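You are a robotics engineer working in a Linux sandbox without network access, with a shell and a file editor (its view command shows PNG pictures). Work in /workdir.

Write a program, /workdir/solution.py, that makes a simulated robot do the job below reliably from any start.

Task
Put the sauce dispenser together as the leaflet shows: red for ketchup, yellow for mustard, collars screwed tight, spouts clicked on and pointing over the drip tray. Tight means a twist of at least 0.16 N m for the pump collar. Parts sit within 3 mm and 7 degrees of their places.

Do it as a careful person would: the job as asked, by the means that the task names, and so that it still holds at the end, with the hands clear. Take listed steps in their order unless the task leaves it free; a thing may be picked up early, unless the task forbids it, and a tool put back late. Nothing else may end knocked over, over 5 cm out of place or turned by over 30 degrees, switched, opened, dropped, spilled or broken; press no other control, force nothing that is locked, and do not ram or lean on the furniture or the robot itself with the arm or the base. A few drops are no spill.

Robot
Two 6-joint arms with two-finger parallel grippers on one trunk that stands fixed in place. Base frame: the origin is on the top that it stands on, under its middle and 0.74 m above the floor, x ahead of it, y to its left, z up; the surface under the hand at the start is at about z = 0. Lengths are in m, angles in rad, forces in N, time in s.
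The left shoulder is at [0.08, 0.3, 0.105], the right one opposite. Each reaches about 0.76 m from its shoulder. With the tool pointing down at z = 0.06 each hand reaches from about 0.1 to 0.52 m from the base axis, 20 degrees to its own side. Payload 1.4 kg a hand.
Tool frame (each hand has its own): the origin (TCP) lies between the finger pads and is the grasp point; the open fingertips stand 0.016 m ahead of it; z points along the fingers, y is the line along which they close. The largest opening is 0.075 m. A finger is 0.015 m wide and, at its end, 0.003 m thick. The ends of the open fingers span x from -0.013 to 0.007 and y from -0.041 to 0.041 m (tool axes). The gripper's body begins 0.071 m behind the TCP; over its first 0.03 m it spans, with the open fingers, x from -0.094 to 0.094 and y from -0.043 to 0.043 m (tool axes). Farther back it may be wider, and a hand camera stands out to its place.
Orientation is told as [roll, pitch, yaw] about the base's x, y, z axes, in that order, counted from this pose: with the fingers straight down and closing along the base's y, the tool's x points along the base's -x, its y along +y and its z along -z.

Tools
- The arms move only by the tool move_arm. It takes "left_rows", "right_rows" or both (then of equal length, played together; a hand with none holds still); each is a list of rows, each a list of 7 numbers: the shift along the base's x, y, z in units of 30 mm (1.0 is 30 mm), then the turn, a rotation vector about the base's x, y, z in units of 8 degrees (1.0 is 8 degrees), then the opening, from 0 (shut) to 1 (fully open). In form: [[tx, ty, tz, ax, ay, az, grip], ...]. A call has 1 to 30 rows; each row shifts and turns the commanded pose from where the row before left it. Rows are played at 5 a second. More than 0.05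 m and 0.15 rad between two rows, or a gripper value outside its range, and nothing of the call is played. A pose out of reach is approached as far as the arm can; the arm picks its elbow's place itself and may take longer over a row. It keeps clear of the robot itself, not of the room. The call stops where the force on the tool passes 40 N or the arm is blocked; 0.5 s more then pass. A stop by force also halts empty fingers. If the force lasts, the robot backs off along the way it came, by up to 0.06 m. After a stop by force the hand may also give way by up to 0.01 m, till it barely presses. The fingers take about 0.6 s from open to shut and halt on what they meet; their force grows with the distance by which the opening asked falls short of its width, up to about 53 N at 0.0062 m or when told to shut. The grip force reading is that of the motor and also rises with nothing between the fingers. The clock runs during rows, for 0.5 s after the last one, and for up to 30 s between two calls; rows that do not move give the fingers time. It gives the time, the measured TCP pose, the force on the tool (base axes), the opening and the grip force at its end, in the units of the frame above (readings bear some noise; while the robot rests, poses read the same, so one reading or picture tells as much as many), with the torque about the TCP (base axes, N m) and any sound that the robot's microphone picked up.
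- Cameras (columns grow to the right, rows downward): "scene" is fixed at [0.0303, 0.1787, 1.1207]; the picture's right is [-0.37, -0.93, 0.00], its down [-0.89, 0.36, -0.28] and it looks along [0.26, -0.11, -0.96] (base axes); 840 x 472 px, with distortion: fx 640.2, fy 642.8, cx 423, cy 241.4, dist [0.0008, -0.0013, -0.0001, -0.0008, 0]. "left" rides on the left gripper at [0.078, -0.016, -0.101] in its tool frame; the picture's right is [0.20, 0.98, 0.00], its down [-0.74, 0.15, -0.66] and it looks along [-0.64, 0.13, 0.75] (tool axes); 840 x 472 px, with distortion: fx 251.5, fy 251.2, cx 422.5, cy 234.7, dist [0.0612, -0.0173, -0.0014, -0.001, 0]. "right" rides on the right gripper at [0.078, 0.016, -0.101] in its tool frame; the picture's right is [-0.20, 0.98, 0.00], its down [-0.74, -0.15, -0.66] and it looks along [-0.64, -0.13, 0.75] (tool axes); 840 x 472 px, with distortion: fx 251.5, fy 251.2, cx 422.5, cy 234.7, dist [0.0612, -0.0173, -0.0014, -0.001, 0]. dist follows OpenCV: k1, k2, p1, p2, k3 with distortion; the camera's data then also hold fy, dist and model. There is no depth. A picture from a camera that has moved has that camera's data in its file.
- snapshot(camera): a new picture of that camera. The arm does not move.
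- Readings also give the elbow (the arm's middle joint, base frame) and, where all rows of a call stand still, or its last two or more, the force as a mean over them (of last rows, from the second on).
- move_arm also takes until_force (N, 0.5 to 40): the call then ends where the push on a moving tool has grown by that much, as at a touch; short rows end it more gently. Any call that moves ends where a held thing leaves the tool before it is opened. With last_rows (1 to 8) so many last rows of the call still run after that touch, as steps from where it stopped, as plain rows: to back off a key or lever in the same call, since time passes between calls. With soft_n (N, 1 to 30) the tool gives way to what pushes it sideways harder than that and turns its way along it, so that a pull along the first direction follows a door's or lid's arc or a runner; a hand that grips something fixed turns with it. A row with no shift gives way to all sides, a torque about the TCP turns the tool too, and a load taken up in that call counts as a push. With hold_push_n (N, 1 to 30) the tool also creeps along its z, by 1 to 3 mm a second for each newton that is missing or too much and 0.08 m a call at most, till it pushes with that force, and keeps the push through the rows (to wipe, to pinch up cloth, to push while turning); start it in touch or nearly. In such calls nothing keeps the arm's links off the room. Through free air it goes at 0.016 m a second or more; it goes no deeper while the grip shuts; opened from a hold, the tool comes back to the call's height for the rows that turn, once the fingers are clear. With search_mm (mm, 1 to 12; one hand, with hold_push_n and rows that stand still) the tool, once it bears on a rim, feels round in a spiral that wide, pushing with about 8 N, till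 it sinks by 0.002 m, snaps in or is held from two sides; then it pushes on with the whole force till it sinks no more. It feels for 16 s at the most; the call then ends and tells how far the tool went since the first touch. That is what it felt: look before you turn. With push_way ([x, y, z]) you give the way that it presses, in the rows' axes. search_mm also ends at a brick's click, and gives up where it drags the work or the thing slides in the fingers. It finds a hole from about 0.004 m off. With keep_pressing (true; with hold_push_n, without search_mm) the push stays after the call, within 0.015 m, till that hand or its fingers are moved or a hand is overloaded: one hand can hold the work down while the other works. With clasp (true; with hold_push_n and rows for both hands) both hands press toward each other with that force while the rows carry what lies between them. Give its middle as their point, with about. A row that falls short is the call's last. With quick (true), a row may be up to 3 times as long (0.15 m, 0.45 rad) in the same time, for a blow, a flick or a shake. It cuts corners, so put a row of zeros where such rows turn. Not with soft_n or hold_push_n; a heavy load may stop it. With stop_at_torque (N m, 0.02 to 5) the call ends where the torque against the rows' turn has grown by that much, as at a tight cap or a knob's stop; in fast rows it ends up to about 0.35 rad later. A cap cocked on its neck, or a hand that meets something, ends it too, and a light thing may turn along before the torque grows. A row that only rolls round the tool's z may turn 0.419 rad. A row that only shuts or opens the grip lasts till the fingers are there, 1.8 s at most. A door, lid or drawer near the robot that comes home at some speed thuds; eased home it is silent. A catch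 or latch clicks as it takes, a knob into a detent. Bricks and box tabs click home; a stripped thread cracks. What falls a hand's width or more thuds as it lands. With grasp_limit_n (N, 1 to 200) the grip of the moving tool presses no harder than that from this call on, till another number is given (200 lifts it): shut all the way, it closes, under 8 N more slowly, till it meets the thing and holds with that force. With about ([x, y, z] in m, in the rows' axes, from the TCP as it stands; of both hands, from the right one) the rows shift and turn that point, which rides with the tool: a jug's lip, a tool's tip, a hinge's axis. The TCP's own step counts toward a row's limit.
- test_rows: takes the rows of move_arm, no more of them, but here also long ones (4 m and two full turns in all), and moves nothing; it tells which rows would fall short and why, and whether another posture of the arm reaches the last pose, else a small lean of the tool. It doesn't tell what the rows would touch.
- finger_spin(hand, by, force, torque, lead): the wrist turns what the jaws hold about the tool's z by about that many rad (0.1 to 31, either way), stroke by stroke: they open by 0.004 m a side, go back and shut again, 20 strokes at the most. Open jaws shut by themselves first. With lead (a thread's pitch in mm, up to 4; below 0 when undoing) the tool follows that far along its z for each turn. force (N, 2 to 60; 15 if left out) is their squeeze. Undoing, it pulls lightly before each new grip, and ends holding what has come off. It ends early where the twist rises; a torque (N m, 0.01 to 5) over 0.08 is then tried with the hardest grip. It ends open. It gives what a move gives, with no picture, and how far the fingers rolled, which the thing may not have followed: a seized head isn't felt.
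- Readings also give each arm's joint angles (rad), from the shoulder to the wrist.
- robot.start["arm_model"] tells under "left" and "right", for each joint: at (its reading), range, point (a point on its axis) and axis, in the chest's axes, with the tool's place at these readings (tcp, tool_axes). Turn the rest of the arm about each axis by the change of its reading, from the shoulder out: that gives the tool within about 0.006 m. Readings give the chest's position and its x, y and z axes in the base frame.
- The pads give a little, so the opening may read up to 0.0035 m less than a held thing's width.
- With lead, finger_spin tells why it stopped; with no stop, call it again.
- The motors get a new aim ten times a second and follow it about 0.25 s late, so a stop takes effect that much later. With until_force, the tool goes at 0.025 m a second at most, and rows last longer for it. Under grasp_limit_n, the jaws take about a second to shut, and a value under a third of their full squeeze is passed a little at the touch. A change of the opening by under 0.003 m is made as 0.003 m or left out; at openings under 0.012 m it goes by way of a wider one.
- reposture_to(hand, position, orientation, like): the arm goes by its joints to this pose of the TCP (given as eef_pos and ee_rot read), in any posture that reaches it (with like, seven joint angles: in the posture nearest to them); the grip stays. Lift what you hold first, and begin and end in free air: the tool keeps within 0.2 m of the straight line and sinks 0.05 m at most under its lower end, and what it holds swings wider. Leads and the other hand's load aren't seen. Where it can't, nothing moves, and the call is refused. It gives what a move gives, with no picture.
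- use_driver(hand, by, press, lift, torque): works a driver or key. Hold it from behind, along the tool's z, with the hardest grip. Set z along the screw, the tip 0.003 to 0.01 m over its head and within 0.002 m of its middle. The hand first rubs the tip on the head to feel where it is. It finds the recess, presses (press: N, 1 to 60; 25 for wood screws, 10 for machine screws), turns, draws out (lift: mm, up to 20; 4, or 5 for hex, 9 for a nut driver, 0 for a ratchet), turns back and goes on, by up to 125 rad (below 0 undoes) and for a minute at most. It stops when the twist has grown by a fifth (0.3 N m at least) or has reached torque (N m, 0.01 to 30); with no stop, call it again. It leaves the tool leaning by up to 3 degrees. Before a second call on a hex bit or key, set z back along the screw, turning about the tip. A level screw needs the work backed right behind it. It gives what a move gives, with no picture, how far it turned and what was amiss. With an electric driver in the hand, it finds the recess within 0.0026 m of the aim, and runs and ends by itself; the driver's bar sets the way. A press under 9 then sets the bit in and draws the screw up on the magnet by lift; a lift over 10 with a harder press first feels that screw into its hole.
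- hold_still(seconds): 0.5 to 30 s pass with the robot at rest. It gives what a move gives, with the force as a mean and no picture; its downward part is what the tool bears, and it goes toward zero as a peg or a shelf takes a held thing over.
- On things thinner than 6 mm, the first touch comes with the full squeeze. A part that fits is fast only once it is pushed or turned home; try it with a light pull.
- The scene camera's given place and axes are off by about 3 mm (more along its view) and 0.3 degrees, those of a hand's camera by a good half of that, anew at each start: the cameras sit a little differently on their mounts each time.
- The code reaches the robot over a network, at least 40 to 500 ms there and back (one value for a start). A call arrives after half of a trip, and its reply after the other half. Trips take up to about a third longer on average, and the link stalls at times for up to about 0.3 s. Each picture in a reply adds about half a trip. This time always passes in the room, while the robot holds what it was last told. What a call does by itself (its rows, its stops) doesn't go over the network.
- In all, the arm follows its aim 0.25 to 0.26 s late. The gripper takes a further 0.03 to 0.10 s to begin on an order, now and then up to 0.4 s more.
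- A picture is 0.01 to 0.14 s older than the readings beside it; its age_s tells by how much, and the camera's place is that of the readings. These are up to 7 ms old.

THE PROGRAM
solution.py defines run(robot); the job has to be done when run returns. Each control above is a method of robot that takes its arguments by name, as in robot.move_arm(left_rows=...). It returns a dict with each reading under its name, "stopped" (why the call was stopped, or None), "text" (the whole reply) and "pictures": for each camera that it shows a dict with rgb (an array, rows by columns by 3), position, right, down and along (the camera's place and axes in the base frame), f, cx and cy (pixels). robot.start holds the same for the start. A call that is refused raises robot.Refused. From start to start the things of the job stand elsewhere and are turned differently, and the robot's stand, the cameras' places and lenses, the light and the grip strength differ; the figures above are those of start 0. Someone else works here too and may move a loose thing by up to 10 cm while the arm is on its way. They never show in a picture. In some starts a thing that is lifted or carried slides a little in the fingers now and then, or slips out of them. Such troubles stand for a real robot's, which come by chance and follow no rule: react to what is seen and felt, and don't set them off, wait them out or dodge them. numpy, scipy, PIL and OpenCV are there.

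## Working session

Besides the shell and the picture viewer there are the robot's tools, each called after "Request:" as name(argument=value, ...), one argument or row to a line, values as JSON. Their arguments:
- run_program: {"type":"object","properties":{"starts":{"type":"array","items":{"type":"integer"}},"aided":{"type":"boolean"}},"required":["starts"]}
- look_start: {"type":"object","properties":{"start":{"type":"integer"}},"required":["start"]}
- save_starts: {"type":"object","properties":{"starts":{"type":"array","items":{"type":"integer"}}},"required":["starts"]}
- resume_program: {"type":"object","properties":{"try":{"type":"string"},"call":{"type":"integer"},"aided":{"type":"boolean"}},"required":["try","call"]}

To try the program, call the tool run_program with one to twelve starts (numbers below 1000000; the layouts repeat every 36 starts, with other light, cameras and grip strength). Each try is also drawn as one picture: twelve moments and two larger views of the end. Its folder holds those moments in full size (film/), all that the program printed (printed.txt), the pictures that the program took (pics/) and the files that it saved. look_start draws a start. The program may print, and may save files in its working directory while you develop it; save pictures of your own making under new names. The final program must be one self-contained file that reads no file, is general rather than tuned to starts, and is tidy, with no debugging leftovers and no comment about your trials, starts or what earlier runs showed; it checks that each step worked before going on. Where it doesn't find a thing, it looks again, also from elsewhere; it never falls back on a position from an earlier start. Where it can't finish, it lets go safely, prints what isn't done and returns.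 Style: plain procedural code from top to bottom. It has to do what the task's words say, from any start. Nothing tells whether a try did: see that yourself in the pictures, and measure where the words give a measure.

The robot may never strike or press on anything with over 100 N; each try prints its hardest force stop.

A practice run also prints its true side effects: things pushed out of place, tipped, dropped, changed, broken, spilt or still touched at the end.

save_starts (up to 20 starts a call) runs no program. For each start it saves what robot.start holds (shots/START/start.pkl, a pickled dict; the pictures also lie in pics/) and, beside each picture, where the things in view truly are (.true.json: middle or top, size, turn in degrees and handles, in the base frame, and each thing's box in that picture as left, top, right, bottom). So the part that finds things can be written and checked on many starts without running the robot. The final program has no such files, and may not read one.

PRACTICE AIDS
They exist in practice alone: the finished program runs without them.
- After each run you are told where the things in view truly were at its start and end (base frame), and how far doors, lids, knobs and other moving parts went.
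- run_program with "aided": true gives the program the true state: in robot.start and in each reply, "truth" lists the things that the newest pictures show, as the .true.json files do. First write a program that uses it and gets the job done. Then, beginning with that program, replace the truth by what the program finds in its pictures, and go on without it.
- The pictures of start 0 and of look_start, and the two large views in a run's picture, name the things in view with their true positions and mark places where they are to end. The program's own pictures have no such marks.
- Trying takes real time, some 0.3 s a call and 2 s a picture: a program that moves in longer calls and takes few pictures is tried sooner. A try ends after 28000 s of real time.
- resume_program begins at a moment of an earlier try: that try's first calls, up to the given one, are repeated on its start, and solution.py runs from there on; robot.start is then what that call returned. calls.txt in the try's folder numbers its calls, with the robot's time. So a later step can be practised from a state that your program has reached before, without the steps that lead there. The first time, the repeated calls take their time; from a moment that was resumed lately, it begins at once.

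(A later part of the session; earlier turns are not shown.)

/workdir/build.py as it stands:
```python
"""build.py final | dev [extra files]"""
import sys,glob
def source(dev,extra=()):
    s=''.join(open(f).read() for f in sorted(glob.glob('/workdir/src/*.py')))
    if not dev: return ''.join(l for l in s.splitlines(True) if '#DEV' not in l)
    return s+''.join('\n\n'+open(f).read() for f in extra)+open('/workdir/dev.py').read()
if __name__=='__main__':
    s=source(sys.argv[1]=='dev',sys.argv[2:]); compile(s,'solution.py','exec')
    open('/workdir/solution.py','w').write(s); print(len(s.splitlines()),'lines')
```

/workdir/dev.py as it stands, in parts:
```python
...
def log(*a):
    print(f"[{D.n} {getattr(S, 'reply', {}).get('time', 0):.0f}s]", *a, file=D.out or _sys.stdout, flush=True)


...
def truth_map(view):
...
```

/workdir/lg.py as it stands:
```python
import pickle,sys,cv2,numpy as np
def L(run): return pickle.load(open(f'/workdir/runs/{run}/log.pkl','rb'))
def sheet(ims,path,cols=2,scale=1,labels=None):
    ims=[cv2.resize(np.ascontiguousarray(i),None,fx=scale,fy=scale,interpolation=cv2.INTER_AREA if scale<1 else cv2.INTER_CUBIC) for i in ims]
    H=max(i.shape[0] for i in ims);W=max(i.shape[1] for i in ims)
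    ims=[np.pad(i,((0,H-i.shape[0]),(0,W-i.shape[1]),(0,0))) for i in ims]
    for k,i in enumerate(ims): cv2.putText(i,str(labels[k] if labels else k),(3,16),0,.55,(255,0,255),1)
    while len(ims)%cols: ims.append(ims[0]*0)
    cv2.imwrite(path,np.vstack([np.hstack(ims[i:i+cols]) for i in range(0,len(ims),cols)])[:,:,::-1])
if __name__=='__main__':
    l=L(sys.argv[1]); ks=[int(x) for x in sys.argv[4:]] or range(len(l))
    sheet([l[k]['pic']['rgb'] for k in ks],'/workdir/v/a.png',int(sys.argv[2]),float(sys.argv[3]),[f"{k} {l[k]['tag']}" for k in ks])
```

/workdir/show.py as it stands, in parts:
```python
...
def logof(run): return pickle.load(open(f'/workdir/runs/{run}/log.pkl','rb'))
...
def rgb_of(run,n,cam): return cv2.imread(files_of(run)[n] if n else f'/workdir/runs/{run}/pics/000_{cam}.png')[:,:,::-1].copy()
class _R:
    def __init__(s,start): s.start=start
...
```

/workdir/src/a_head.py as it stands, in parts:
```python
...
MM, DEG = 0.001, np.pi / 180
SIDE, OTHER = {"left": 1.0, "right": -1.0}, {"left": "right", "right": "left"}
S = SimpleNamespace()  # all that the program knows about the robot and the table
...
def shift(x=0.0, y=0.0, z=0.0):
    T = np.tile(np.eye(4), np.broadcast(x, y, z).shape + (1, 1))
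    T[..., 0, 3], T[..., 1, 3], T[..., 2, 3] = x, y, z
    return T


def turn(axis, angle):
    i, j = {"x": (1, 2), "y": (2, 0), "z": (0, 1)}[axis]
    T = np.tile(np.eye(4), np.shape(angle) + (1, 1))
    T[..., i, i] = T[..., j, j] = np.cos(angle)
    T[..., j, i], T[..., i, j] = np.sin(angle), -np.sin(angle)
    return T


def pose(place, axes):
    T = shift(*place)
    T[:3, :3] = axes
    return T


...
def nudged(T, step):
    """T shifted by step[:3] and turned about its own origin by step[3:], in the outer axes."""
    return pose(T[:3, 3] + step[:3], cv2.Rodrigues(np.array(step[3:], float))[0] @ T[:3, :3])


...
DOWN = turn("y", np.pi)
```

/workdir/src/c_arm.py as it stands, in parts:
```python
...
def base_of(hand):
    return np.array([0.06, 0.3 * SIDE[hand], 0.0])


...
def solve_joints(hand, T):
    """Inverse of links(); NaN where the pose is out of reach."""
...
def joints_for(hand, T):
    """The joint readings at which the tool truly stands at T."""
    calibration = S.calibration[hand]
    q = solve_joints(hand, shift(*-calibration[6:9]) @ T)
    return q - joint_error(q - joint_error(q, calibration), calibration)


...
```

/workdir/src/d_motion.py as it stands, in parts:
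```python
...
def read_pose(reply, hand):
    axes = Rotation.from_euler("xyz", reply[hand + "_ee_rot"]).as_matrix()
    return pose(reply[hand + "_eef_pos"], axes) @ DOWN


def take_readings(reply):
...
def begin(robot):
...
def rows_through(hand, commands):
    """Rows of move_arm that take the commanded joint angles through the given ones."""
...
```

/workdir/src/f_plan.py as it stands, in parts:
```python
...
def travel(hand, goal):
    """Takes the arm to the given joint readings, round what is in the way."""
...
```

Request:
run_program(
  starts=[4],
  aided=true,
)

```text
start 4: the program ran to its end; ended at 294 s after 297 calls; force stops 0; side effects: none; picture: runs/009_start4/film.png
truly, at the start (base frame, m): sauce dispenser middle [0.359, 0.026, 0.052], turned -93.0 degrees; drip tray middle [0.475, 0.422, 0.011], turned -91.0 degrees; pump barrel middle [0.441, 0.235, 0.049], turned -127.0 degrees; valve ball middle [0.373, -0.232, 0.01], turned -28.0 degrees; pump spring middle [0.549, 0.047, 0.02], turned -149.0 degrees; pump plunger middle [0.45, -0.137, 0.04], turned 153.0 degrees; pump barrel middle [0.299, -0.163, 0.049], turned 106.0 degrees; valve ball middle [0.566, -0.321, 0.01], turned 70.0 degrees; pump spring middle [0.554, -0.049, 0.02], turned 123.0 degrees; pump plunger middle [0.572, 0.335, 0.04], turned -34.0 degrees; pump collar middle [0.308, 0.418, 0.02], turned -39.0 degrees; pump spout middle [0.27, 0.228, 0.015], turned -89.0 degrees; pump collar middle [0.336, -0.305, 0.02], turned 110.0 degrees; pump spout middle [0.193, 0.017, 0.015], turned 180.0 degrees; ball rest middle [0.48, -0.26, 0.007], turned -90.0 degrees; leaflet middle [0.705, 0.012, 0.133], turned -90.0 degrees
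truly, at the end (base frame, m): sauce dispenser middle [0.359, 0.026, 0.052], turned -93.0 degrees; drip tray middle [0.308, 0.027, 0.015], turned -92.0 degrees; pump barrel middle [0.393, 0.084, 0.078], turned -152.0 degrees; pump spring middle [0.549, 0.047, 0.02], turned -149.0 degrees; pump plunger middle [0.45, -0.137, 0.04], turned 153.0 degrees; pump barrel middle [0.387, -0.036, 0.078], turned 118.0 degrees; valve ball middle [0.587, -0.334, 0.01], turned 47.0 degrees; pump spring middle [0.554, -0.049, 0.02], turned 123.0 degrees; pump plunger middle [0.572, 0.335, 0.04], turned -34.0 degrees; pump collar middle [0.308, 0.418, 0.02], turned -39.0 degrees; pump collar middle [0.336, -0.305, 0.02], turned 110.0 degrees; pump spout middle [0.193, 0.017, 0.015], turned 180.0 degrees; leaflet middle [0.705, 0.012, 0.133], turned -90.0 degrees; ball rest middle [0.48, -0.26, 0.007], turned -90.0 degrees
solution.py:617: RuntimeWarning: invalid value encountered in cast
  cell = np.clip(np.round((points[..., :2] - MAP_CORNER) / CELL).astype(int), 0, np.subtract(MAP_SIZE, 1))
Traceback (most recent call last):
  File "solution.py", line 1117, in run
    _run(Rec(robot))
    ~~~~^^^^^^^^^^^^
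  File "solution.py", line 1024, in run
    fit(t,NECKS[c])
    ~~~^^^^^^^^^^^^
  File "solution.py", line 990, in fit
    assert travel(hand, joints_for(hand, place(how.entry+22*MM)@inv(thing.in_hand)))
           ~~~~~~^^^^^^^^^^^^^^^^^^^^^^^^^^^^^^^^^^^^^^^^^^^^^^^^^^^^^^^^^^^^^^^^^^^
AssertionError
```

```bash
cd /workdir; cat runs/009_start4/dbg.txt | cut -c1-220
```

```text
[27 38s] calibration [0.8  0.76 0.83 0.79 0.75 0.74 0.82 0.79 0.79 0.78 0.8 ] {'left': (array([ 0.09, -0.19, -0.17, -0.58,  1.48, -1.18]), array([-4.4, -6.1,  0.4, -1.2, -0.2, -0.8])), 'right': (array([-0.6 , -0.68, -0.1
[27 38s] PLAN tray left 1.96 tilt 0.0 [-0.939  0.481  1.608  1.058 -0.026 -0.661]
[30 49s]   see pre tray 0.54 [-0.697  1.01   0.   ] truth err [1.512 1.02  0.5  ]
[38 56s]   settle [-0.317  0.236  1.93 ]
[39 56s]   see at tray 0.38 [-0.108  0.352  0.018] truth err [1.377 1.367 0.518]
[45 61s]   settle [ 1.536 -1.205  2.885]
[46 62s]   closed 0.002 55.7
[48 63s]   held 0.71 [-0.013 -0.681 -1.282] [-0.122  0.98   0.262] truth err [-4.741  1.401  1.453] ('drip tray', [0.478, 0.422, 0.041], -91.0, 0, [0.03, 0.052])
[55 73s]   settle [0.877 0.654 1.104]
[56 73s]   held 0.61 [-0.011 -0.211 -0.764] [-0.207  0.746  0.038] truth err [-0.677 -3.119  5.9  ] ('drip tray', [0.308, 0.031, 0.023], -93.0, 0, [0.011, 0.034])
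[56 73s]   disp 0.43 [ 1.061 -0.319  0.   ] -> [ 1.823 -2.169  0.955] [0.317 0.281]
[62 78s]   settle [ 0.447 -0.094  1.779]
[63 78s]   held 0.8 [ 0.024 -0.184  1.235] [0.13  1.497 0.032] truth err [-1.176 -3.772  4.021] ('drip tray', [0.309, 0.03, 0.019], -93.0, 1, [0.006, 0.031])
[63 78s]   disp 0.5 [ 1.823 -2.169  0.955] -> [ 1.884 -2.833  1.379] [-0.301  0.26 ]
[69 83s]   settle [ 1.288 -0.124  4.403]
[70 83s]   held 0.96 [-0.002 -1.933 -1.763] [-0.29   0.655  0.614] truth err [-3.426 -4.395  7.357] ('drip tray', [0.309, 0.03, 0.016], -92.0, 0, [0.004, 0.027])
[70 83s]   disp 0.5 [ 1.884 -2.833  1.379] -> [ 1.795 -2.976  1.653] [-0.09   0.695]
[76 88s]   settle [1.158 0.003 0.658]
[76 88s]   at [ 0.045 -1.158 10.344] [-4.4, 3.3, -1.3] lean 1.5
[77 88s]   at [ 1.107 -1.114 10.087] [-6.0, 4.6, -1.0] lean 1.6
[77 88s]   BLOCKED
[78 88s]   held 0.91 [-0.002 -1.933 -1.58 ] [-0.258  0.975  0.769] truth err [-1.68  -2.932  6.899] ('drip tray', [0.309, 0.027, 0.016], -92.0, 1, [0.004, 0.029])
[81 91s]   disp 0.6 [ 1.795 -2.976  1.653] -> [ 1.595 -1.538  1.739] [-0.159  0.484]
[81 91s] RESULT ('drip tray', [0.308, 0.027, 0.015], -92.0, 0, [0.004, 0.026]) [-0.218 -1.13  13.431]
[81 91s] PLAN barrel left 1.12 tilt 24.398669270380076 [-0.553  0.252  1.527  0.937 -0.04   0.002]
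[84 96s]   see pre barrel 0.9 [-2.385  4.159 -1.072] truth err [-1.004  3.038 -1.575]
[86 99s]   settle [ 0.123 -0.077 -1.06 ]
[87 99s]   see at barrel 0.85 [ 0.811 -0.357 -0.223] truth err [-0.239  2.647 -1.799]
[93 104s]   settle [-1.417 -0.704  1.413]
[94 105s]   closed 0.0348 55.8
[96 106s]   held 0.83 [-0.508  0.941 -2.375] [ 0.45  -0.179 -0.206] truth err [-0.527  2.858 -0.82 ] ('pump barrel', [0.442, 0.237, 0.083], -127.0, 0, [0.035, 0.132])
[103 114s]   settle [-0.79  -0.159  4.564]
[104 114s]   held 0.84 [-0.358  1.039 -2.193] [ 0.358  0.006 -0.166] truth err [2.383 1.835 0.241] ('pump barrel', [0.393, 0.082, 0.159], -152.0, 1, [0.11, 0.207])
[104 114s]   disp 0.75 [ 1.595 -1.538  1.739] -> [2.099 1.488 0.621] [-0.027  0.117]
[110 120s]   settle [ 0.481 -0.305  3.942]
[111 120s]   held 0.8 [-0.421  0.986 -2.088] [ 0.405 -0.008 -0.187] truth err [1.905 1.178 0.447] ('pump barrel', [0.393, 0.085, 0.154], -152.0, 0, [0.105, 0.202])
[111 120s]   disp 0.79 [2.099 1.488 0.621] -> [1.357 1.089 1.266] [-0.079 -0.028]
[117 124s]   settle [0.342 0.101 2.107]
[118 124s]   held 0.83 [-0.383  1.066 -2.126] [ 0.359 -0.004 -0.166] truth err [1.163 1.266 0.917] ('pump barrel', [0.393, 0.084, 0.154], -152.0, 0, [0.106, 0.203])
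[118 124s]   disp 0.79 [1.357 1.089 1.266] -> [1.483 1.29  0.863] [-0.057 -0.152]
[124 129s]   settle [ 1.619 -0.818  3.211]
[124 129s]   at [ -0.733  -1.658 102.788] [4.9, -2.6, 3.3] lean 0.4
[125 130s]   at [ -0.953   0.611 101.872] [-5.0, 2.5, -4.4] lean 0.4
[126 131s]   at [ 0.271 -0.343 98.279] [1.3, -0.6, 0.8] lean 1.0
[127 132s]   at [-0.711 -0.896 79.646] [5.0, -2.8, 2.9] lean 1.5
[128 133s]   at [-0.422 -1.009 60.596] [5.2, -2.4, 1.2] lean 1.0
[129 135s]   at [-0.841 -0.421 42.946] [3.9, -2.7, 1.3] lean 0.8
[130 136s]   at [ 0.404 -0.654 28.749] [4.7, -2.6, 2.6] lean 0.6
[131 136s]   held 0.73 [-1.922  1.206 -0.866] [ 0.342 -0.794 -0.153] truth err [ 2.302 -0.765 -0.443] ('pump barrel', [0.393, 0.085, 0.078], -152.0, 0, [0.029, 0.126])
[134 138s]   disp 0.41 [1.483 1.29  0.863] -> [0.77  0.933 0.499] [-0.21  -0.467]
[134 138s] RESULT ('pump barrel', [0.393, 0.084, 0.078], -152.0, 0, [0.029, 0.126]) [ 1.472 -0.385 76.913]
[134 138s] PLAN barrel right 1.03 tilt 24.47213212329874 [0.687 0.32  1.433 0.915 0.029 0.083]
[138 146s]   see pre barrel 0.84 [-1.153  0.991 -0.352] truth err [-0.262  0.985 -0.852]
[144 151s]   settle [-0.51   0.232  0.314]
[145 151s]   see at barrel 0.86 [ 0.416 -1.567  0.453] truth err [ 0.13  -0.474 -0.4  ]
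[146 152s]   settle [-0.327 -0.733  0.768]
[147 154s]   closed 0.0338 55.5
[149 155s]   held 0.81 [-0.204 -1.427 -0.328] [ 0.282 -0.092 -0.128] truth err [-0.389 -1.299 -0.685] ('pump barrel', [0.301, -0.162, 0.084], 105.0, 1, [0.035, 0.132])
[156 163s]   settle [2.46  2.186 7.306]
[157 163s]   held 0.84 [ 0.267 -1.316 -0.576] [ 0.194  0.303 -0.089] truth err [ 1.181 -1.555  2.338] ('pump barrel', [0.385, -0.035, 0.153], 117.0, 1, [0.104, 0.202])
[157 163s]   disp 0.74 [0.77  0.933 0.499] -> [ 1.305 -0.756  1.835] [-0.417  0.482]
[163 168s]   settle [-0.544  1.613  3.746]
[164 168s]   held 0.82 [ 0.392 -1.381 -0.484] [ 0.245  0.442 -0.113] truth err [ 1.99  -2.678  1.987] ('pump barrel', [0.386, -0.034, 0.154], 116.0, 1, [0.105, 0.203])
[164 168s]   disp 0.41 [ 1.305 -0.756  1.835] -> [ 2.279 -2.128  0.352] [-0.498 -0.106]
[170 172s]   settle [1.057 0.354 5.347]
[171 172s]   held 0.72 [ 0.29  -1.373 -0.484] [ 0.226  0.356 -0.104] truth err [ 2.112 -2.31   2.608] ('pump barrel', [0.387, -0.035, 0.148], 118.0, 0, [0.1, 0.197])
[171 172s]   disp 0.72 [ 2.279 -2.128  0.352] -> [ 2.33  -2.139  2.031] [ 0.305 -0.25 ]
[177 177s]   settle [-2.464  0.689  2.736]
[177 177s]   at [  0.575   2.51  103.28 ] [-0.3, -0.4, -3.1] lean 0.5
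[178 178s]   at [ -0.781   1.016 101.997] [-0.2, 0.4, 0.9] lean 0.7
[179 179s]   at [ -0.87    0.918 101.594] [0.6, -0.2, 3.7] lean 0.7
[179 179s]   BLOCKED
[180 179s]   held 0.85 [ 0.346 -1.219 -0.517] [ 0.134  0.386 -0.062] truth err [ 0.757 -0.536  0.897] ('pump barrel', [0.39, -0.036, 0.151], 117.0, 1, [0.102, 0.2])
[183 181s]   disp 0.55 [ 2.33  -2.139  2.031] -> [ 2.895 -1.624 -3.401] [ 0.973 -0.296]
[183 181s] RESULT ('pump barrel', [0.387, -0.036, 0.078], 118.0, 0, [0.029, 0.126]) [-1.162 -3.703 82.135]
[183 181s] PLAN ball right 1.57 tilt 34.48421927780595 [ 0.875  0.518  1.157  0.817 -0.065 -0.096]
[186 185s]   see pre ball 0.48 [-2.59  -0.238 -0.128] truth err [-2.59  -0.238 -0.628]
[194 193s]   settle [-0.761  0.12  -0.595]
[195 193s]   see at ball 0.69 [-0.684  1.102 -0.496] truth err [-0.684  1.102 -0.996]
[195 193s]   settle [-0.496 -0.182 -0.448]
[196 196s]   closed 0.0175 22.2
[198 197s]   held 0.91 [-0.734 -1.402  1.736] [-0.025  0.319  0.005] truth err [ 0.864  1.08  -1.011] ('valve ball', [0.377, -0.233, 0.044], -27.0, 12, [0.033, 0.056])
[205 206s]   settle [-1.158 -1.181  4.025]
[206 206s]   held 0.83 [ 0.723 -1.038 -0.677] [-0.019 -0.249  0.004] truth err [ 2.939 -2.67   3.999] ('valve ball', [0.394, 0.085, 0.136], -27.0, 26, [0.122, 0.149])
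[206 206s]   disp 0.43 [ 2.895 -1.624 -3.401] -> [ 2.546 -1.851 -3.74 ] [-0.106  0.557]
[212 211s]   settle [-0.557 -2.174 -3.013]
[213 211s]   held 0.77 [ 0.563 -0.916 -0.594] [-0.017 -0.198  0.003] truth err [ 2.005 -1.344  2.966] ('valve ball', [0.395, 0.087, 0.137], -28.0, 26, [0.124, 0.15])
[213 211s]   disp 0.38 [ 2.546 -1.851 -3.74 ] -> [ 0.484 -1.596 -3.731] [-0.228  0.592]
[219 216s]   settle [-0.093 -0.729  0.724]
[220 216s]   held 0.57 [ 0.663 -0.869  0.865] [-0.016 -0.14   0.003] truth err [ 2.729 -1.307  2.317] ('valve ball', [0.392, 0.086, 0.13], -28.0, 25, [0.117, 0.143])
[220 216s]   disp 0.41 [ 0.484 -1.596 -3.731] -> [-0.321 -2.197 -5.067] [0.054 0.776]
[226 221s]   settle [-0.378 -1.002  0.755]
[226 221s]   at [ -1.036   0.305 127.259] [-0.7, -1.2, -3.7] lean 0.9
[227 222s]   at [  0.652   1.965 126.643] [2.6, 3.9, 1.4] lean 0.9
[228 222s]   held 0.36 [ 0.648 -0.739  0.972] [-0.013 -0.129  0.003] truth err [ 4.193 -2.642  2.162] ('valve ball', [0.392, 0.085, 0.128], -28.0, 25, [0.115, 0.141])
[229 222s]   NOTE move_arm None heard: thud
[231 224s]   disp 0.44 [-0.321 -2.197 -5.067] -> [-0.868 -2.139 -5.015] [-0.259  0.877]
[231 224s] RESULT ('valve ball', [0.393, 0.085, 0.043], -30.0, 27, [0.028, 0.057]) [-3.753 -1.534 48.793]
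[231 224s] PLAN ball right 1.64 tilt 23.64168621287816 [ 0.702  0.318  1.382  0.981 -0.01   0.042]
[234 229s]   see pre ball 0.46 [-1.603  2.977 -0.047] truth err [-1.603  2.977 -0.547]
[247 243s]   settle [-0.327  0.061  3.162]
[248 243s]   see at ball 0.58 [-3.046  0.827 -0.365] truth err [-3.046  0.827 -0.865]
[254 248s]   settle [-6.138 -1.863 -7.752]
[255 251s]   closed 0.0 43.2
[257 252s]   held 0.0 [0.185 0.02  0.095] [ 0.    -0.039 -0.   ] truth err [-9.856 13.954 43.317] ('valve ball', [0.587, -0.334, 0.01], 47.0, 125, [-0.006, 0.025])
[264 262s]   settle [-0.22  -0.172  4.279]
[265 262s]   held 0.09 [1.504 0.132 0.897] [ 0.002 -0.301 -0.001] truth err [  -9.599 -121.976   93.252] ('valve ball', [0.393, 0.085, 0.043], -30.0, 27, [0.028, 0.057])
[265 262s]   disp 0.39 [-0.868 -2.139 -5.015] -> [-0.231  0.45  -4.859] [-0.253 -0.342]
[271 267s]   settle [ 0.845 -1.431 -0.388]
[272 267s]   held 0.17 [2.883 0.01  1.811] [ 0.001 -0.57  -0.001] truth err [  -9.993 -120.404   91.458] ('valve ball', [0.393, 0.085, 0.043], -30.0, 27, [0.028, 0.057])
[272 267s]   disp 0.39 [-0.231  0.45  -4.859] -> [ 0.412  2.407 -6.738] [-0.107 -0.541]
[278 271s]   settle [ 0.189 -2.715 -0.177]
[279 271s]   held 0.54 [ 3.471 -0.647  1.654] [-0.011 -0.751  0.004] truth err [  -7.339 -117.398   89.376] ('valve ball', [0.393, 0.085, 0.043], -30.0, 27, [0.028, 0.057])
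[279 271s]   disp 0.39 [ 0.412  2.407 -6.738] -> [ 0.296  2.858 -4.877] [-0.316 -0.632]
[285 276s]   settle [0.108 1.402 3.919]
[285 276s]   at [  1.451  -0.021 124.098] [3.2, 3.3, 2.1] lean 0.6
[286 276s]   held 0.35 [ 2.359 -1.785  1.075] [-0.03  -0.513  0.012] truth err [  -6.411 -120.986   86.15 ] ('valve ball', [0.393, 0.085, 0.043], -30.0, 27, [0.028, 0.057])
[289 279s]   disp 0.41 [ 0.296  2.858 -4.877] -> [-1.021 -0.678  0.923] [-0.355 -0.003]
[289 279s] RESULT ('valve ball', [0.393, 0.085, 0.043], -30.0, 27, [0.028, 0.057]) [-122.396   -1.613   41.856]
[289 279s] PLAN spring left 2.05 tilt 35.29014186754412 [-0.553  0.078  1.725  0.723 -0.055 -0.027]
[293 289s]   see pre spring 0.78 [ 1.46  -4.866 -0.919] truth err [ 1.499 -4.856 -0.919]
[293 289s]   settle [ 15.845 -26.415 -40.09 ]
[294 289s]   see at spring 0.84 [ 0.864 -4.546 -1.514] truth err [ 0.897 -4.492 -1.514]
[294 289s]   settle [ 15.848 -26.406 -40.11 ]
[295 292s]   closed 0.0 43.3
[297 294s]   held 0.29 [ 0.252 -0.379  0.091] [ 0.061 -1.529 -0.043] truth err [ 3.729 -0.787 41.088] ('pump spring', [0.549, 0.047, 0.02], -149.0, 0, [0.0, 0.04])
[297 294s] Traceback (most recent call last):
  File "solution.py", line 1117, in run
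    _run(Rec(robot))
    ~~~~^^^^^^^^^^^^
  File "solution.py", line 1024, in run
    fit(t,NECKS[c])
    ~~~^^^^^^^^^^^^
  File "solution.py", line 990, in fit
    assert travel(hand, joints_for(hand, place(how.entry+22*MM)@inv(thing.in_hand)))
           ~~~~~~^^^^^^^^^^^^^^^^^^^^^^^^^^^^^^^^^^^^^^^^^^^^^^^^^^^^^^^^^^^^^^^^^^^
AssertionError

[297 294s] cpu 12
```

```bash
cd /workdir; cat > jl.py <<'EOF'
from show import *
def series(run):
    lg=logof(run); begin(_R(lg['calls'][0][2])); cmd={h:read_pose(lg['calls'][0][2],h) for h in SIDE}; out=[]; n=0
    for name,kw,r in lg['calls'][1:]:
        if isinstance(r,str): continue
        n+=1
        if name=='reposture_to':
            h=kw['hand']; cmd[h]=pose(kw['position'],Rotation.from_euler('xyz',kw['orientation']).as_matrix())@DOWN; hs=[h]; rows=1
        elif name=='move_arm':
            hs=[h for h in SIDE if h+'_rows' in kw]
            for h in hs:
                for row in kw[h+'_rows']: cmd[h]=nudged(cmd[h],np.r_[np.array(row[:3])*.03,np.array(row[3:6])*8*DEG])
                rows=len(kw[h+'_rows'])
        else: continue
        for h in hs: out.append(SimpleNamespace(n=n,h=h,rows=rows,c=solve_joints(h,cmd[h]),q=solve_joints(h,read_pose(r,h)),r=r,kw=kw))
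    return out
if __name__=='__main__':
    a,b=int(sys.argv[2]),int(sys.argv[3]); last={}
    np.set_printoptions(formatter={'float':lambda x:f'{x:5.0f}'})
    for e in series(sys.argv[1]):
        if e.h in last and a<=e.n<=b: print(e.n,e.h[0],f'{e.rows:2d}','dc',(e.c-last[e.h].c)*1e3,'dq',(e.q-last[e.h].q)*1e3,'lead',(e.c-e.q)*1e3)
        last[e.h]=e
EOF
python jl.py 009_start4 97 130; python jl.py 009_start4 150 178
```

```text
Traceback (most recent call last):
  File "/workdir/jl.py", line 20, in <module>
    for e in series(sys.argv[1]):
             ~~~~~~^^^^^^^^^^^^^
  File "/workdir/jl.py", line 3, in series
    lg=logof(run); begin(_R(lg['calls'][0][2])); cmd={h:read_pose(lg['calls'][0][2],h) for h in SIDE}; out=[]; n=0
                         ^^
NameError: name '_R' is not defined
Traceback (most recent call last):
  File "/workdir/jl.py", line 20, in <module>
    for e in series(sys.argv[1]):
             ~~~~~~^^^^^^^^^^^^^
  File "/workdir/jl.py", line 3, in series
    lg=logof(run); begin(_R(lg['calls'][0][2])); cmd={h:read_pose(lg['calls'][0][2],h) for h in SIDE}; out=[]; n=0
                         ^^
NameError: name '_R' is not defined
```

```bash
cd /workdir; sed -i 's/_R(/RS(/g; s/class _R:/class RS:/' show.py jl.py; python jl.py 009_start4 97 130; python jl.py 009_start4 150 178
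```

```text
97 l 15 dc [ -415   128  -541   410   -61   -60] dq [ -408   131  -552   424   -30   -39] lead [   -5     5   -14    15   -13    -9]
98 l  1 dc [    0   -50   124  -108    31    33] dq [   -1    -5    89   -46     4     4] lead [   -3   -39    21   -47    14    19]
99 l  1 dc [   10   -11     7   -18   -31     3] dq [    2   -12     3   -30    -4     4] lead [    5   -38    25   -35   -12    18]
100 l  1 dc [    2    -4    10     0     0    -0] dq [    1    -8    18    -9    -0     4] lead [    6   -34    17   -26   -12    14]
101 l  1 dc [    2    -8     3     0    -0     0] dq [    3    -0    -0    -1     2     2] lead [    5   -42    21   -25   -14    12]
102 l  1 dc [  -12    -1     6    -0    -0    -0] dq [   -3   -12     9    -3    -3     0] lead [   -4   -31    18   -22   -11    12]
103 l  1 dc [   13    -3     1    -0     0    -0] dq [    4     4    -5     3     0    -1] lead [    5   -38    24   -25   -12    13]
105 l  1 dc [    6    13     6     0     0     0] dq [    6    -0     2     0    -1     1] lead [    4   -25    28   -25   -10    11]
106 l  1 dc [  -10     1     5     0    -0     0] dq [   -2    -1    12    -1     1    -1] lead [   -3   -24    21   -24   -12    13]
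107 l  1 dc [   -7   -10     8   -10    33   -35] dq [   -3    -2     9    -2     3    -8] lead [   -7   -32    19   -31    18   -15]
108 l  1 dc [   -1     0   -45    -8     3    32] dq [    1    -0    -5   -10     3     2] lead [   -8   -31   -21   -29    18    16]
109 l  1 dc [   -2    -2    41    -0     0     0] dq [   -1    -8    16   -10    -1    -1] lead [   -9   -26     5   -19    20    16]
110 l  1 dc [    0    -9    13    -0     0    -0] dq [    0    -4     6    -0    -0    -0] lead [   -9   -30    11   -19    20    17]
112 l  1 dc [   -2     2   -37     0     0     0] dq [    0    -0    -2     0    -0    -0] lead [  -11   -27   -24   -19    20    17]
113 l  1 dc [   -2    -0    -0     0    -0    -0] dq [   -5    -1    -2    -1     3     2] lead [   -8   -26   -23   -18    17    15]
114 l  1 dc [   14    -1    40    -0     0    -0] dq [    5     2    -1     2     1     2] lead [    1   -29    18   -20    16    13]
115 l  1 dc [  -11     2     2    -0     0     0] dq [   -5    -1     4    -1    -0    -1] lead [   -5   -27    17   -19    17    14]
116 l  1 dc [   11    -1    -0     0    -0     0] dq [    6    -0     0    -0     0     0] lead [    1   -27    17   -19    16    14]
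117 l  1 dc [  -11    -0    -0     0     0     0] dq [   -6    -1     1     0     2     3] lead [   -4   -27    16   -19    14    11]
119 l  1 dc [   10     4   -42    -0    -0    -0] dq [    6     0    -8    -2    -3    -1] lead [   -0   -23   -18   -17    17    12]
120 l  1 dc [   -9    -2    41    -0     0     0] dq [   -5    -1     2    -1     2     0] lead [   -4   -23    21   -16    15    12]
121 l  1 dc [    9    -1     8     0    -0     0] dq [    5     1    16     0    -1    -1] lead [    1   -25    12   -17    16    13]
122 l  1 dc [  -10    -0   -44     0     0     0] dq [   -3    -0   -14    -0    -2    -1] lead [   -6   -24   -18   -16    18    14]
123 l  1 dc [   12    -0    38     0    -0    -0] dq [    4     1    -1     2     3     2] lead [    2   -26    21   -18    15    12]
124 l  1 dc [  -12     2     5    -0    -0     0] dq [   -5    -0    12    -0    -0    -0] lead [   -5   -24    14   -18    16    12]
125 l  1 dc [   11    52   -45     0     0    -0] dq [    3     7    -6    -1    -0    -0] lead [    3    21   -25   -16    16    12]
126 l  1 dc [  -11     8    40     0    -0    -0] dq [   -5     9     0     1     2     0] lead [   -3    19    14   -17    14    12]
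127 l  4 dc [   -0   -71   107   -84     1   -32] dq [    0   -14    93   -70    -1    -8] lead [   -4   -37    28   -30    16   -11]
128 l  4 dc [   -0   -28   112   -94     2    32] dq [   -1   -30   119   -99     3     6] lead [   -3   -35    21   -26    15    16]
129 l  3 dc [    9   -10    82   -75   -31   -33] dq [    4   -10    83   -76    -5    -4] lead [    2   -36    20   -25   -12   -13]
130 l  3 dc [  -11    -4    74   -70    31    32] dq [   -4    -7    66   -63     4     5] lead [   -4   -34    29   -32    15    14]
150 r 10 dc [  164   676 -1125   442    59    42] dq [  153   691 -1152   455    36    42] lead [    6     1    -0    21    12    13]
151 r  2 dc [    0   -57   142  -118   -31    -0] dq [    0   -24   123   -62    -6     0] lead [    6   -32    18   -36   -13    13]
152 r  1 dc [    0   -11     4   -15    31   -29] dq [    0    -1     4   -17     4    -4] lead [    5   -42    18   -33    14   -13]
153 r  1 dc [  -11    -0    -0    56   -31    32] dq [   -6   -10    12     5    -3     6] lead [    0   -32     6    19   -14    14]
154 r  1 dc [   11     0   -42   -41    31   -32] dq [    6    -2     1    -5     3    -4] lead [    5   -30   -37   -18    14   -15]
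155 r  1 dc [  -11     0   -13    41   -31    32] dq [   -4    -1   -24     1    -5     1] lead [   -2   -29   -25    22   -11    17]
156 r  1 dc [   13    -1    53     0     0    -0] dq [    5     0    27     1     1     5] lead [    6   -30     1    21   -13    13]
158 r  1 dc [    8    -6    19   -55   -22   -46] dq [    7    -1     2    -1   -13   -13] lead [    7   -35    17   -34   -21   -21]
159 r  1 dc [    2    -0     3   -13    -8    -4] dq [    2    -4    10   -22   -10    -9] lead [    7   -31    10   -25   -20   -16]
160 r  1 dc [   -0    -8     5     0     0     0] dq [   -0    -1    -2     2     0     0] lead [    7   -38    17   -27   -20   -16]
161 r  1 dc [   -0     1     5    -0    -0     0] dq [   -0    -6    18    -9    -2    -3] lead [    7   -31     5   -18   -18   -13]
162 r  1 dc [    1    -8   -29     0    -0    -0] dq [    3   -10    -2    -2    -3    -4] lead [    4   -29   -22   -15   -15   -10]
163 r  1 dc [  -12    -2    40     0     0    -0] dq [   -3     0     4     2    -4    -0] lead [   -4   -31    14   -18   -11    -9]
165 r  1 dc [  -14    -7    27   -24    56    59] dq [  -12    -3    24   -16    23    27] lead [   -6   -35    17   -26    22    23]
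166 r  1 dc [   -1     0     3    -7     6     7] dq [   -1    -8    17   -15    10    19] lead [   -6   -27     3   -17    18    12]
167 r  1 dc [   -0    -7   -29     0     0     0] dq [   -2     0    -3     2     4     1] lead [   -5   -35   -23   -19    13    11]
168 r  1 dc [   -1     2    -2     0     0     0] dq [   -3     0    -7     0     1     1] lead [   -3   -34   -19   -20    12    10]
169 r  1 dc [    9     0    37    -0    -0    -0] dq [    4    -1     2    -1    -0    -1] lead [    2   -32    16   -19    12    11]
170 r  1 dc [  -11    -1     3     0     0     0] dq [   -4     0     6     2     4     2] lead [   -4   -33    13   -20     8    10]
172 r  1 dc [   -4    59   -76    67   -31   -52] dq [    0     5   -45    22    -9   -23] lead [   -8    21   -18    25   -14   -19]
173 r  1 dc [   -3     7    38     4    31    -3] dq [   -3     6     5    15     4   -10] lead [   -8    22    15    14    13   -11]
174 r  1 dc [   -3    10   -52     0    -0    -0] dq [   -1    15   -14     2     0    -3] lead [   -9    18   -23    12    13    -8]
175 r  1 dc [   -2   -31    -2     0    -0    -0] dq [   -5    -1    -2     1     3     2] lead [   -7   -13   -23    11    10    -9]
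176 r  1 dc [   18   -13    55   -46   -31    35] dq [    7     2     7    -4    -6     7] lead [    5   -28    24   -31   -15    18]
177 r  1 dc [  -11    -0   -52     0     0     0] dq [   -3    -1    -0    -7    -3     4] lead [   -3   -27   -28   -24   -12    14]
178 r  1 dc [   14    44    48    -0    -0    -0] dq [    4     2     2    -1     1     1] lead [    6    16    18   -23   -13    13]
```

```bash
cd /workdir; cp exp.py exp1.py; cat > exp.py <<'EOF'
def both(cmds):
    rows={h+'_rows':rows_through(h,cmds[h]) for h in SIDE}
    n=max(len(r) for r in rows.values())
    for h in SIDE: rows[h+'_rows']+=[[0]*6+[1]]*(n-len(rows[h+'_rows']))
    take_readings(S.robot.move_arm(**rows))
def run(robot):
    begin(robot)
    truth_map(None)
    for h,r,t in (('left',.40,28),('right',.27,20)):
        q=joints_for(h,shift(*base_of(h))@turn('z',-.3*SIDE[h])@shift(r,0,.2)@turn('y',-t*DEG)@DOWN); log(q)
        travel(h,q)
    bias=np.array([0,-5,-2,-4,0,0])*1e-3
    band=np.array([8,26,22,24,17,16])*1e-3
    E=np.eye(6)
    for j in range(6):
        both({h:[S.q[h]+bias] for h in SIDE})
        log('J',j,'stairs')
        for sg in (1,-1):
            both({h:[S.q[h]+bias+sg*E[j]*band*.5] for h in SIDE})
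            for k in range(18):
                both({h:[S.command[h]+sg*E[j]*(.0012 if j==0 else .0025)] for h in SIDE})
        log('J',j,'pulses')
        for sg in (1,-1):
            both({h:[S.q[h]+bias] for h in SIDE})
            for k in range(12):
                A=band[j]*(1+.1*k)
                both({h:[S.q[h]+bias+sg*E[j]*A,S.q[h]+bias] for h in SIDE})
EOF
python build.py dev exp.py
```

```text
1050 lines
```

Request:
run_program(
  starts=[4],
  aided=true,
)

```text
start 4: the program ran to its end; ended at 334 s after 394 calls; force stops 0; side effects: none; picture: runs/010_start4/film.png
truly, at the start (base frame, m): sauce dispenser middle [0.359, 0.026, 0.052], turned -93.0 degrees; drip tray middle [0.475, 0.422, 0.011], turned -91.0 degrees; pump barrel middle [0.441, 0.235, 0.049], turned -127.0 degrees; valve ball middle [0.373, -0.232, 0.01], turned -28.0 degrees; pump spring middle [0.549, 0.047, 0.02], turned -149.0 degrees; pump plunger middle [0.45, -0.137, 0.04], turned 153.0 degrees; pump barrel middle [0.299, -0.163, 0.049], turned 106.0 degrees; valve ball middle [0.566, -0.321, 0.01], turned 70.0 degrees; pump spring middle [0.554, -0.049, 0.02], turned 123.0 degrees; pump plunger middle [0.572, 0.335, 0.04], turned -34.0 degrees; pump collar middle [0.308, 0.418, 0.02], turned -39.0 degrees; pump spout middle [0.27, 0.228, 0.015], turned -89.0 degrees; pump collar middle [0.336, -0.305, 0.02], turned 110.0 degrees; pump spout middle [0.193, 0.017, 0.015], turned 180.0 degrees; ball rest middle [0.48, -0.26, 0.007], turned -90.0 degrees; leaflet middle [0.705, 0.012, 0.133], turned -90.0 degrees
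truly, at the end (base frame, m): sauce dispenser middle [0.359, 0.026, 0.052], turned -93.0 degrees; drip tray middle [0.475, 0.422, 0.011], turned -91.0 degrees; pump barrel middle [0.441, 0.235, 0.049], turned -127.0 degrees; valve ball middle [0.373, -0.232, 0.01], turned -28.0 degrees; pump spring middle [0.549, 0.047, 0.02], turned -149.0 degrees; pump plunger middle [0.45, -0.137, 0.04], turned 153.0 degrees; pump barrel middle [0.299, -0.163, 0.049], turned 106.0 degrees; valve ball middle [0.566, -0.321, 0.01], turned 70.0 degrees; pump spring middle [0.554, -0.049, 0.02], turned 123.0 degrees; pump plunger middle [0.572, 0.335, 0.04], turned -34.0 degrees; pump collar middle [0.308, 0.418, 0.02], turned -39.0 degrees; pump spout middle [0.27, 0.228, 0.015], turned -89.0 degrees; pump collar middle [0.336, -0.305, 0.02], turned 110.0 degrees; pump spout middle [0.193, 0.017, 0.015], turned 180.0 degrees; ball rest middle [0.48, -0.26, 0.007], turned -90.0 degrees; leaflet middle [0.705, 0.012, 0.133], turned -90.0 degrees
```

```bash
cd /workdir; cat runs/010_start4/dbg.txt | head -5; cat > an.py <<'EOF'
from jl import *
se=series(sys.argv[1])
for h in SIDE:
    s=[e for e in se if e.h==h][-6*65-1:]
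    print(h)
    for j in range(6):
        b=s[65*j:65*j+66]
        dq=np.array([(y.q-x.q) for x,y in zip(b,b[1:])])*1e3; ld=np.array([e.c-e.q for e in b[1:]])*1e3
        f=lambda a:' '.join(f'{x:5.1f}' for x in a)
        print(' J',j,'centre',f(dq[0]),' others max',f(abs(dq[1:]).max(0)))
        for a,z in((1,20),(20,39)): print('   dq  ',f(dq[a:z,j])); print('   lead',f(ld[a:z,j]))
        for a,z in((39,52),(52,65)): print('   puls',f(dq[a:z,j]))
EOF
python an.py 010_start4
```

```text
[0 0s] [-0.3    0.244  1.268  1.124  0.    -0.   ]
[2 3s] [ 0.3   -0.122  1.629  1.273 -0.    -0.   ]
[5 6s] J 0 stairs
[43 35s] J 0 pulses
[70 61s] J 1 stairs
left
 J 0 centre  -1.7   0.7  -2.5  -1.2   1.4  -1.2  others max   7.6   2.5   3.4   3.2   3.5   2.8
   dq     1.9   2.6   1.8   0.3  -1.1   0.1   0.3   0.0   0.3   0.3   0.3   0.3   4.9   2.5  -0.4   0.3   0.0   1.3   0.5
   lead   2.1   0.7   0.1   1.0   3.3   4.5   5.4   6.6   7.5   8.4   9.3  10.3   6.5   5.2   6.8   7.8   9.0   8.9   9.6
   dq    -1.6  -1.3  -1.0  -0.9  -0.3   1.2  -1.6   0.0  -0.3  -0.3  -0.7  -0.3   0.0  -7.6  -1.4  -0.0  -0.3  -0.3  -0.3
   lead  -2.4  -2.2  -2.4  -2.7  -3.7  -6.0  -5.6  -6.8  -7.8  -8.7  -9.2 -10.1 -11.3  -4.9  -4.7  -5.9  -6.9  -7.8  -8.7
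   puls   1.0   0.9   1.9   0.7   0.7  -0.3   0.0  -0.5  -0.3  -0.3   0.3  -0.9   1.0
   puls   0.1  -0.8  -0.3  -0.3   0.0   0.3  -0.3  -0.1   0.0   0.3  -0.3   1.9  -3.7
 J 1 centre   0.0   0.0   0.0   0.0   0.0   0.0  others max   2.6  11.8   4.3   3.3   2.6   2.1
   dq    -0.0  -0.1   0.1   0.1  -0.0   0.6   4.1   0.1   0.2  -0.1   4.2   3.3   1.9   1.0   7.0   2.4   6.0  -0.1   0.1
   lead   8.0  10.6  13.0  15.3  17.9  19.8  18.3  20.6  23.0  25.6  23.9  23.1  23.7  25.2  20.7  20.8  17.4  20.0  22.3
   dq    -2.4   0.3   0.1   0.0   0.2   0.1  -1.1  -0.3   0.1 -11.8  -1.3  -1.5  -0.3   0.3  -0.6 -10.3  -1.8  -2.2   0.3
   lead -15.6 -18.3 -21.0 -23.5 -26.2 -28.8 -30.2 -32.4 -35.0 -25.7 -26.9 -27.8 -30.1 -32.8 -34.8 -27.0 -27.7 -28.0 -30.8
   puls  -0.1  -0.0   2.2   1.5   0.1  -2.1   0.1   2.5   4.1  10.2   7.1  10.2   7.3
   puls  -2.3  -1.0  -0.1   0.2  -0.0   1.3   0.1  -2.1  -0.2  -2.0  -2.8  -4.0  -6.5
 J 2 centre  -0.5   0.4  -0.9   0.5   0.2   0.5  others max   2.4   3.0  14.5   4.8   1.7   1.9
   dq     0.6   1.7   2.4  -4.8   0.6   3.8   1.5   1.2   2.9   0.6   0.4  13.5   1.1   3.4   0.4  -0.2   0.2   8.6  -2.2
   lead   8.4   9.2   9.3  16.6  18.5  17.2  18.2  19.5  19.0  21.0  23.1  12.1  13.5  12.6  14.8  17.5  19.8  13.7  18.4
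   dq     1.1  -0.7  -1.6  -1.1  -7.3  -0.9   2.1  -9.1  -3.9  -2.3  -2.8   0.0   0.2  -0.9  -5.6   0.2  -1.3  -7.3  -2.4
   lead -14.1 -15.9 -16.8 -18.2 -13.5 -15.1 -19.6 -13.0 -11.6 -11.9 -11.6 -14.1 -16.8 -18.4 -15.3 -18.0 -19.2 -14.3 -14.5
   puls   0.8  -0.4   0.4  -0.7  -0.4   1.7   1.3  -0.3   6.4   4.8   2.6  -1.1  -0.2
   puls  -0.6  -6.8  -6.2  -5.9  -2.5  -8.8   2.0 -14.5 -11.9  -1.4  -1.8   0.1  -9.1
 J 3 centre   1.2  -1.7   2.1  -1.4  -0.1  -0.1  others max   2.7   3.2   4.7  11.4   2.6   1.9
   dq     2.1  -0.1   0.0   0.0   0.0   0.0   5.9  -0.3   0.3  -0.1   5.7  -0.1  -0.1   0.0   6.4   4.7   0.0   1.1   7.3
   lead   5.9   8.5  11.0  13.5  16.0  18.5  15.1  17.9  20.0  22.6  19.4  22.0  24.7  27.2  23.2  21.0  23.5  24.9  20.1
   dq    -0.9   0.6   0.1   0.5  -2.1  -1.7  -1.3  -6.2   0.0   0.0 -10.0   0.6   0.1   0.1 -11.4   0.0   0.0   0.6  -9.7
   lead -15.1 -18.2 -20.8 -23.8 -24.2 -24.9 -26.2 -22.5 -25.0 -27.5 -20.0 -23.1 -25.7 -28.3 -19.4 -22.0 -24.5 -27.6 -20.4
   puls   0.6   0.1   0.5  -0.1   0.0   0.7   0.4  -0.0   1.7  -1.0   5.3   4.7   2.5
   puls   0.0   0.5  -2.8  -4.0  -1.1  -4.4  -3.8  -4.7 -10.4 -11.1  -6.8  -6.9 -10.0
 J 4 centre  -0.6   0.1  -0.2   0.0   1.5   2.1  others max   3.6   2.6   4.9   4.4  14.6   2.1
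   dq     1.3   1.2  -0.3  -0.3   0.1  -0.0   0.0   0.5  14.6  -0.8   0.5   0.4  -1.3   0.6  13.4  -0.3  -1.0   0.0  11.7
   lead   7.2   8.5  11.4  14.2  16.6  19.1  21.6  23.6  11.5  14.8  16.9  19.0  22.8  24.6  13.8  16.5  20.0  22.5  13.4
   dq    -2.6  -2.2   0.0  -0.9  -0.5   0.5   0.1  -0.0   0.1  -6.1   0.0  -7.2  -3.5   0.9   0.1  -3.9  -1.0  -7.2  -5.3
   lead  -5.9  -6.2  -8.8 -10.4 -12.3 -15.3 -18.0 -20.4 -23.1 -19.5 -22.0 -17.4 -16.4 -19.7 -22.3 -21.0 -22.5 -17.8 -15.1
   puls   3.0   2.4   0.3   0.3  -0.3  -0.6   0.6  -0.1   0.0   2.2   2.8   5.4   5.6
   puls  -2.4   0.0   0.8  -0.3   0.0   0.0  -0.7   0.2   0.2  -1.0  -2.0  -1.4  -3.9
 J 5 centre   0.3  -0.1   0.2  -0.0  -0.1  -0.2  others max   2.1   2.1   3.7   3.5   2.5  10.2
   dq     0.4   0.1   0.0   0.1   1.5   7.2   4.7   0.3   0.0   0.0   9.7   1.9  -0.7  -0.1   9.3   0.0  -0.1   0.0   8.6
   lead   7.6  10.0  12.5  14.9  15.9  11.2   9.1  11.3  13.8  16.3   9.1   9.7  12.9  15.5   8.7  11.1  13.7  16.2  10.1
   dq    -1.2  -2.4  -0.2   0.0   0.0  -6.7  -0.2   0.0   0.7 -10.2  -0.9  -0.2  -4.3  -1.6   0.0  -8.1   0.7   0.0  -8.1
   lead  -6.8  -6.9  -9.2 -11.7 -14.2 -10.0 -12.3 -14.8 -18.0 -10.3 -11.8 -14.1 -12.3 -13.2 -15.7 -10.1 -13.3 -15.8 -10.1
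   puls   1.0   0.9  -0.4   0.2  -0.2   0.9   2.8   3.6   6.1   1.0   4.5   3.8   5.3
   puls  -0.1   0.5   0.2  -0.5  -1.0  -2.1  -0.8  -0.9  -5.6  -1.7  -1.1  -2.3  -2.2
right
 J 0 centre   0.1   1.6  -2.1  -2.5   1.0  -0.1  others max   4.8   1.9   1.9   2.1   1.8   2.3
   dq     1.2   0.4  -0.3   0.0   0.3   2.6   0.0  -0.3   0.8   0.0   2.5   1.5   1.9   1.5   0.7   0.4   1.2   0.9   4.8
   lead   2.8   3.6   5.1   6.3   7.2   5.9   7.1   8.5   8.9  10.1   8.8   8.5   7.8   7.5   8.0   8.8   8.8   9.0   5.4
   dq    -4.6  -0.6   0.0  -1.2   0.0   0.4  -1.1   0.0  -0.4  -0.5  -3.5  -0.4   0.0  -0.4   0.0  -1.6   0.0  -4.0  -1.2
   lead   0.6   0.0  -1.2  -1.1  -2.3  -3.9  -4.0  -5.2  -6.0  -6.8  -4.4  -5.2  -6.4  -7.3  -8.5  -8.1  -9.3  -6.4  -6.4
   puls   2.0   1.2  -0.5   0.6  -1.5  -0.4   0.4   0.9   0.7   1.4   0.6   0.7   0.7
   puls   1.5   0.5   0.4   2.1   0.2   0.0  -0.7  -0.4   0.4   0.4  -1.2   0.0  -1.5
 J 1 centre   0.4   0.1  -0.1  -0.0  -0.1  -0.3  others max   4.8  17.3   2.6   2.6   3.0   3.2
   dq    -0.2  -0.0   1.7   0.2   3.0   0.0   4.8   0.1  -0.1   4.0   3.0   2.7   0.0   6.5   0.1  -0.1   1.5   7.8   0.9
   lead   8.2  10.7  11.5  13.8  13.3  15.8  13.5  15.9  18.5  17.0  16.5  16.3  18.8  14.7  17.1  19.7  20.7  15.4  17.1
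   dq    -0.3   0.0  -1.7  -1.1  -1.9   0.1  -4.1   0.1  -1.5  -1.8   0.0 -11.2  -0.1  -7.1   0.0   0.0  -2.6  -1.8  -0.1
   lead -17.7 -20.2 -21.0 -22.5 -23.1 -25.7 -24.1 -26.7 -27.7 -28.4 -30.9 -22.2 -24.6 -20.0 -22.5 -25.0 -24.9 -25.6 -28.0
   puls  -2.0  -0.1   2.0  -0.1  -0.0   5.1   3.6   7.3   9.1   8.2   9.3   7.7  14.6
   puls   0.0  -0.0   0.0  -4.1   0.2  -5.7  -6.7  -8.7  -9.7  -6.2  -7.3 -17.3 -13.5
 J 2 centre   0.6   0.5  -1.2   0.8   0.5   1.3  others max   3.8   2.2  14.0   2.9   2.3   2.2
   dq     0.7   0.1   0.1   0.6   0.8   0.1   0.6   4.7   8.8   0.6  -1.3   0.7   4.0   1.7   0.4   0.9   8.7   0.7   1.4
   lead   8.3  10.7  13.1  15.0  16.7  19.1  20.9  18.8  12.5  14.4  18.1  19.9  18.4  19.1  21.2  22.8  16.7  18.4  19.5
   dq     0.2  -1.8  -0.5  -0.7   2.8  -0.8 -11.8  -1.0  -1.5  -1.1  -0.8  -4.0  -1.5  -0.5  -7.0  -2.9  -9.0   0.9  -0.9
   lead -13.2 -13.8 -15.8 -17.6 -22.9 -24.6 -15.2 -16.7 -17.8 -19.2 -20.8 -19.3 -20.3 -22.3 -17.8 -17.4 -10.9 -14.3 -15.9
   puls   0.4   0.2  -0.2   0.2  -1.3   0.4   0.0   0.7   1.4   5.1   0.4  10.4  14.0
   puls   1.0  -0.4  -0.0  -0.5  -0.0  -1.0  -2.6  -0.6  -0.3  -2.7  -6.1   0.9 -10.3
 J 3 centre  -0.5   0.5  -1.3   0.8   0.2   0.5  others max   3.7   2.9   2.9   9.7   2.3   2.9
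   dq    -0.4   0.5   0.0  -0.0  -0.4   0.5  -0.0   1.9   0.0   0.5   5.9   2.4   3.2   2.8   0.1   7.0   0.0   5.5   0.1
   lead   8.4  10.4  12.9  15.4  18.3  20.3  22.9  23.5  25.9  28.0  24.5  24.6  23.9  23.7  26.0  21.5  24.0  21.0  23.4
   dq    -1.0  -0.9  -0.1   1.1  -2.1  -0.1   0.3  -0.0  -4.9  -0.9  -5.5  -8.1  -0.5  -2.7  -0.0  -4.3  -7.1  -0.0  -4.4
   lead -15.0 -16.6 -19.0 -22.6 -23.0 -25.4 -28.2 -30.7 -28.3 -29.9 -27.0 -21.4 -23.4 -23.2 -25.7 -23.9 -19.3 -21.8 -19.9
   puls  -0.0   0.0   0.4   1.0   0.0  -0.6  -0.1   0.5   0.4   2.0   2.3   0.7   4.6
   puls  -0.0  -0.1  -2.2   0.4  -0.2  -4.6  -9.6  -4.9  -6.6  -9.3  -8.3  -9.7  -7.7
 J 4 centre  -0.9   0.0   0.4  -0.4   0.4   0.8  others max   3.9   1.9   2.6   2.8  10.3   3.9
   dq     0.7   0.1  -0.1   0.0  -0.2   7.9  -0.5   0.2   4.3   1.4   0.2   2.4   4.7  -0.2   5.6  -0.8   4.8   2.0   0.3
   lead   7.8  10.2  12.7  15.2  17.9  12.5  15.5  17.7  15.9  17.0  19.3  19.4  17.2  19.9  16.9  20.1  17.9  18.4  20.6
   dq    -4.4   0.0   0.1  -3.7   0.2   0.8   0.1   0.0   0.0  -9.1   0.2   0.0 -10.3   0.0  -2.1   0.1   0.8 -10.2   0.2
   lead  -4.1  -6.6  -9.2  -8.0 -10.7 -14.0 -16.6 -19.1 -21.6 -15.0 -17.7 -20.2 -12.4 -14.9 -15.3 -17.9 -21.2 -13.4 -16.1
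   puls   2.0  -0.5   0.8  -0.2   3.1  -0.2   0.2  -0.4   0.0   0.0   2.0   0.0   5.5
   puls  -0.2   1.2   0.7  -3.1   0.0   0.4   0.0   0.2  -2.2  -2.1  -2.2   0.1  -2.9
 J 5 centre  -0.5   0.2  -0.2  -0.0   0.2   0.4  others max   3.1   2.8   3.2   3.4   2.7   8.8
   dq    -0.8   1.4   0.0   0.8   5.2   2.0   3.2   1.0   0.8   8.8  -1.5   0.0   6.7   0.1   0.0   7.3   0.0   4.6   1.2
   lead   8.8   9.9  12.4  14.2  11.5  11.9  11.2  12.7  14.4   8.1  12.1  14.6  10.4  12.8  15.3  10.6  13.1  11.0  12.3
   dq    -0.9  -2.0   0.0  -1.7  -2.0  -0.1   0.0  -5.1  -2.1  -1.5  -5.2   0.8  -6.1  -2.3   0.0  -6.8   0.0  -1.7  -3.6
   lead  -7.1  -7.6 -10.1 -10.9 -11.4 -13.8 -16.3 -13.7 -14.1 -15.0 -12.3 -15.6 -12.0 -12.1 -14.6 -10.4 -12.9 -13.7 -12.6
   puls   0.8   0.0  -0.1  -0.3  -1.5   2.1   0.0   1.7   0.5   1.1   6.4   3.4   1.7
   puls   0.0   0.3   0.0  -2.9   0.0  -3.9  -1.4  -3.3  -3.6  -4.1  -4.2  -6.5  -7.0
```

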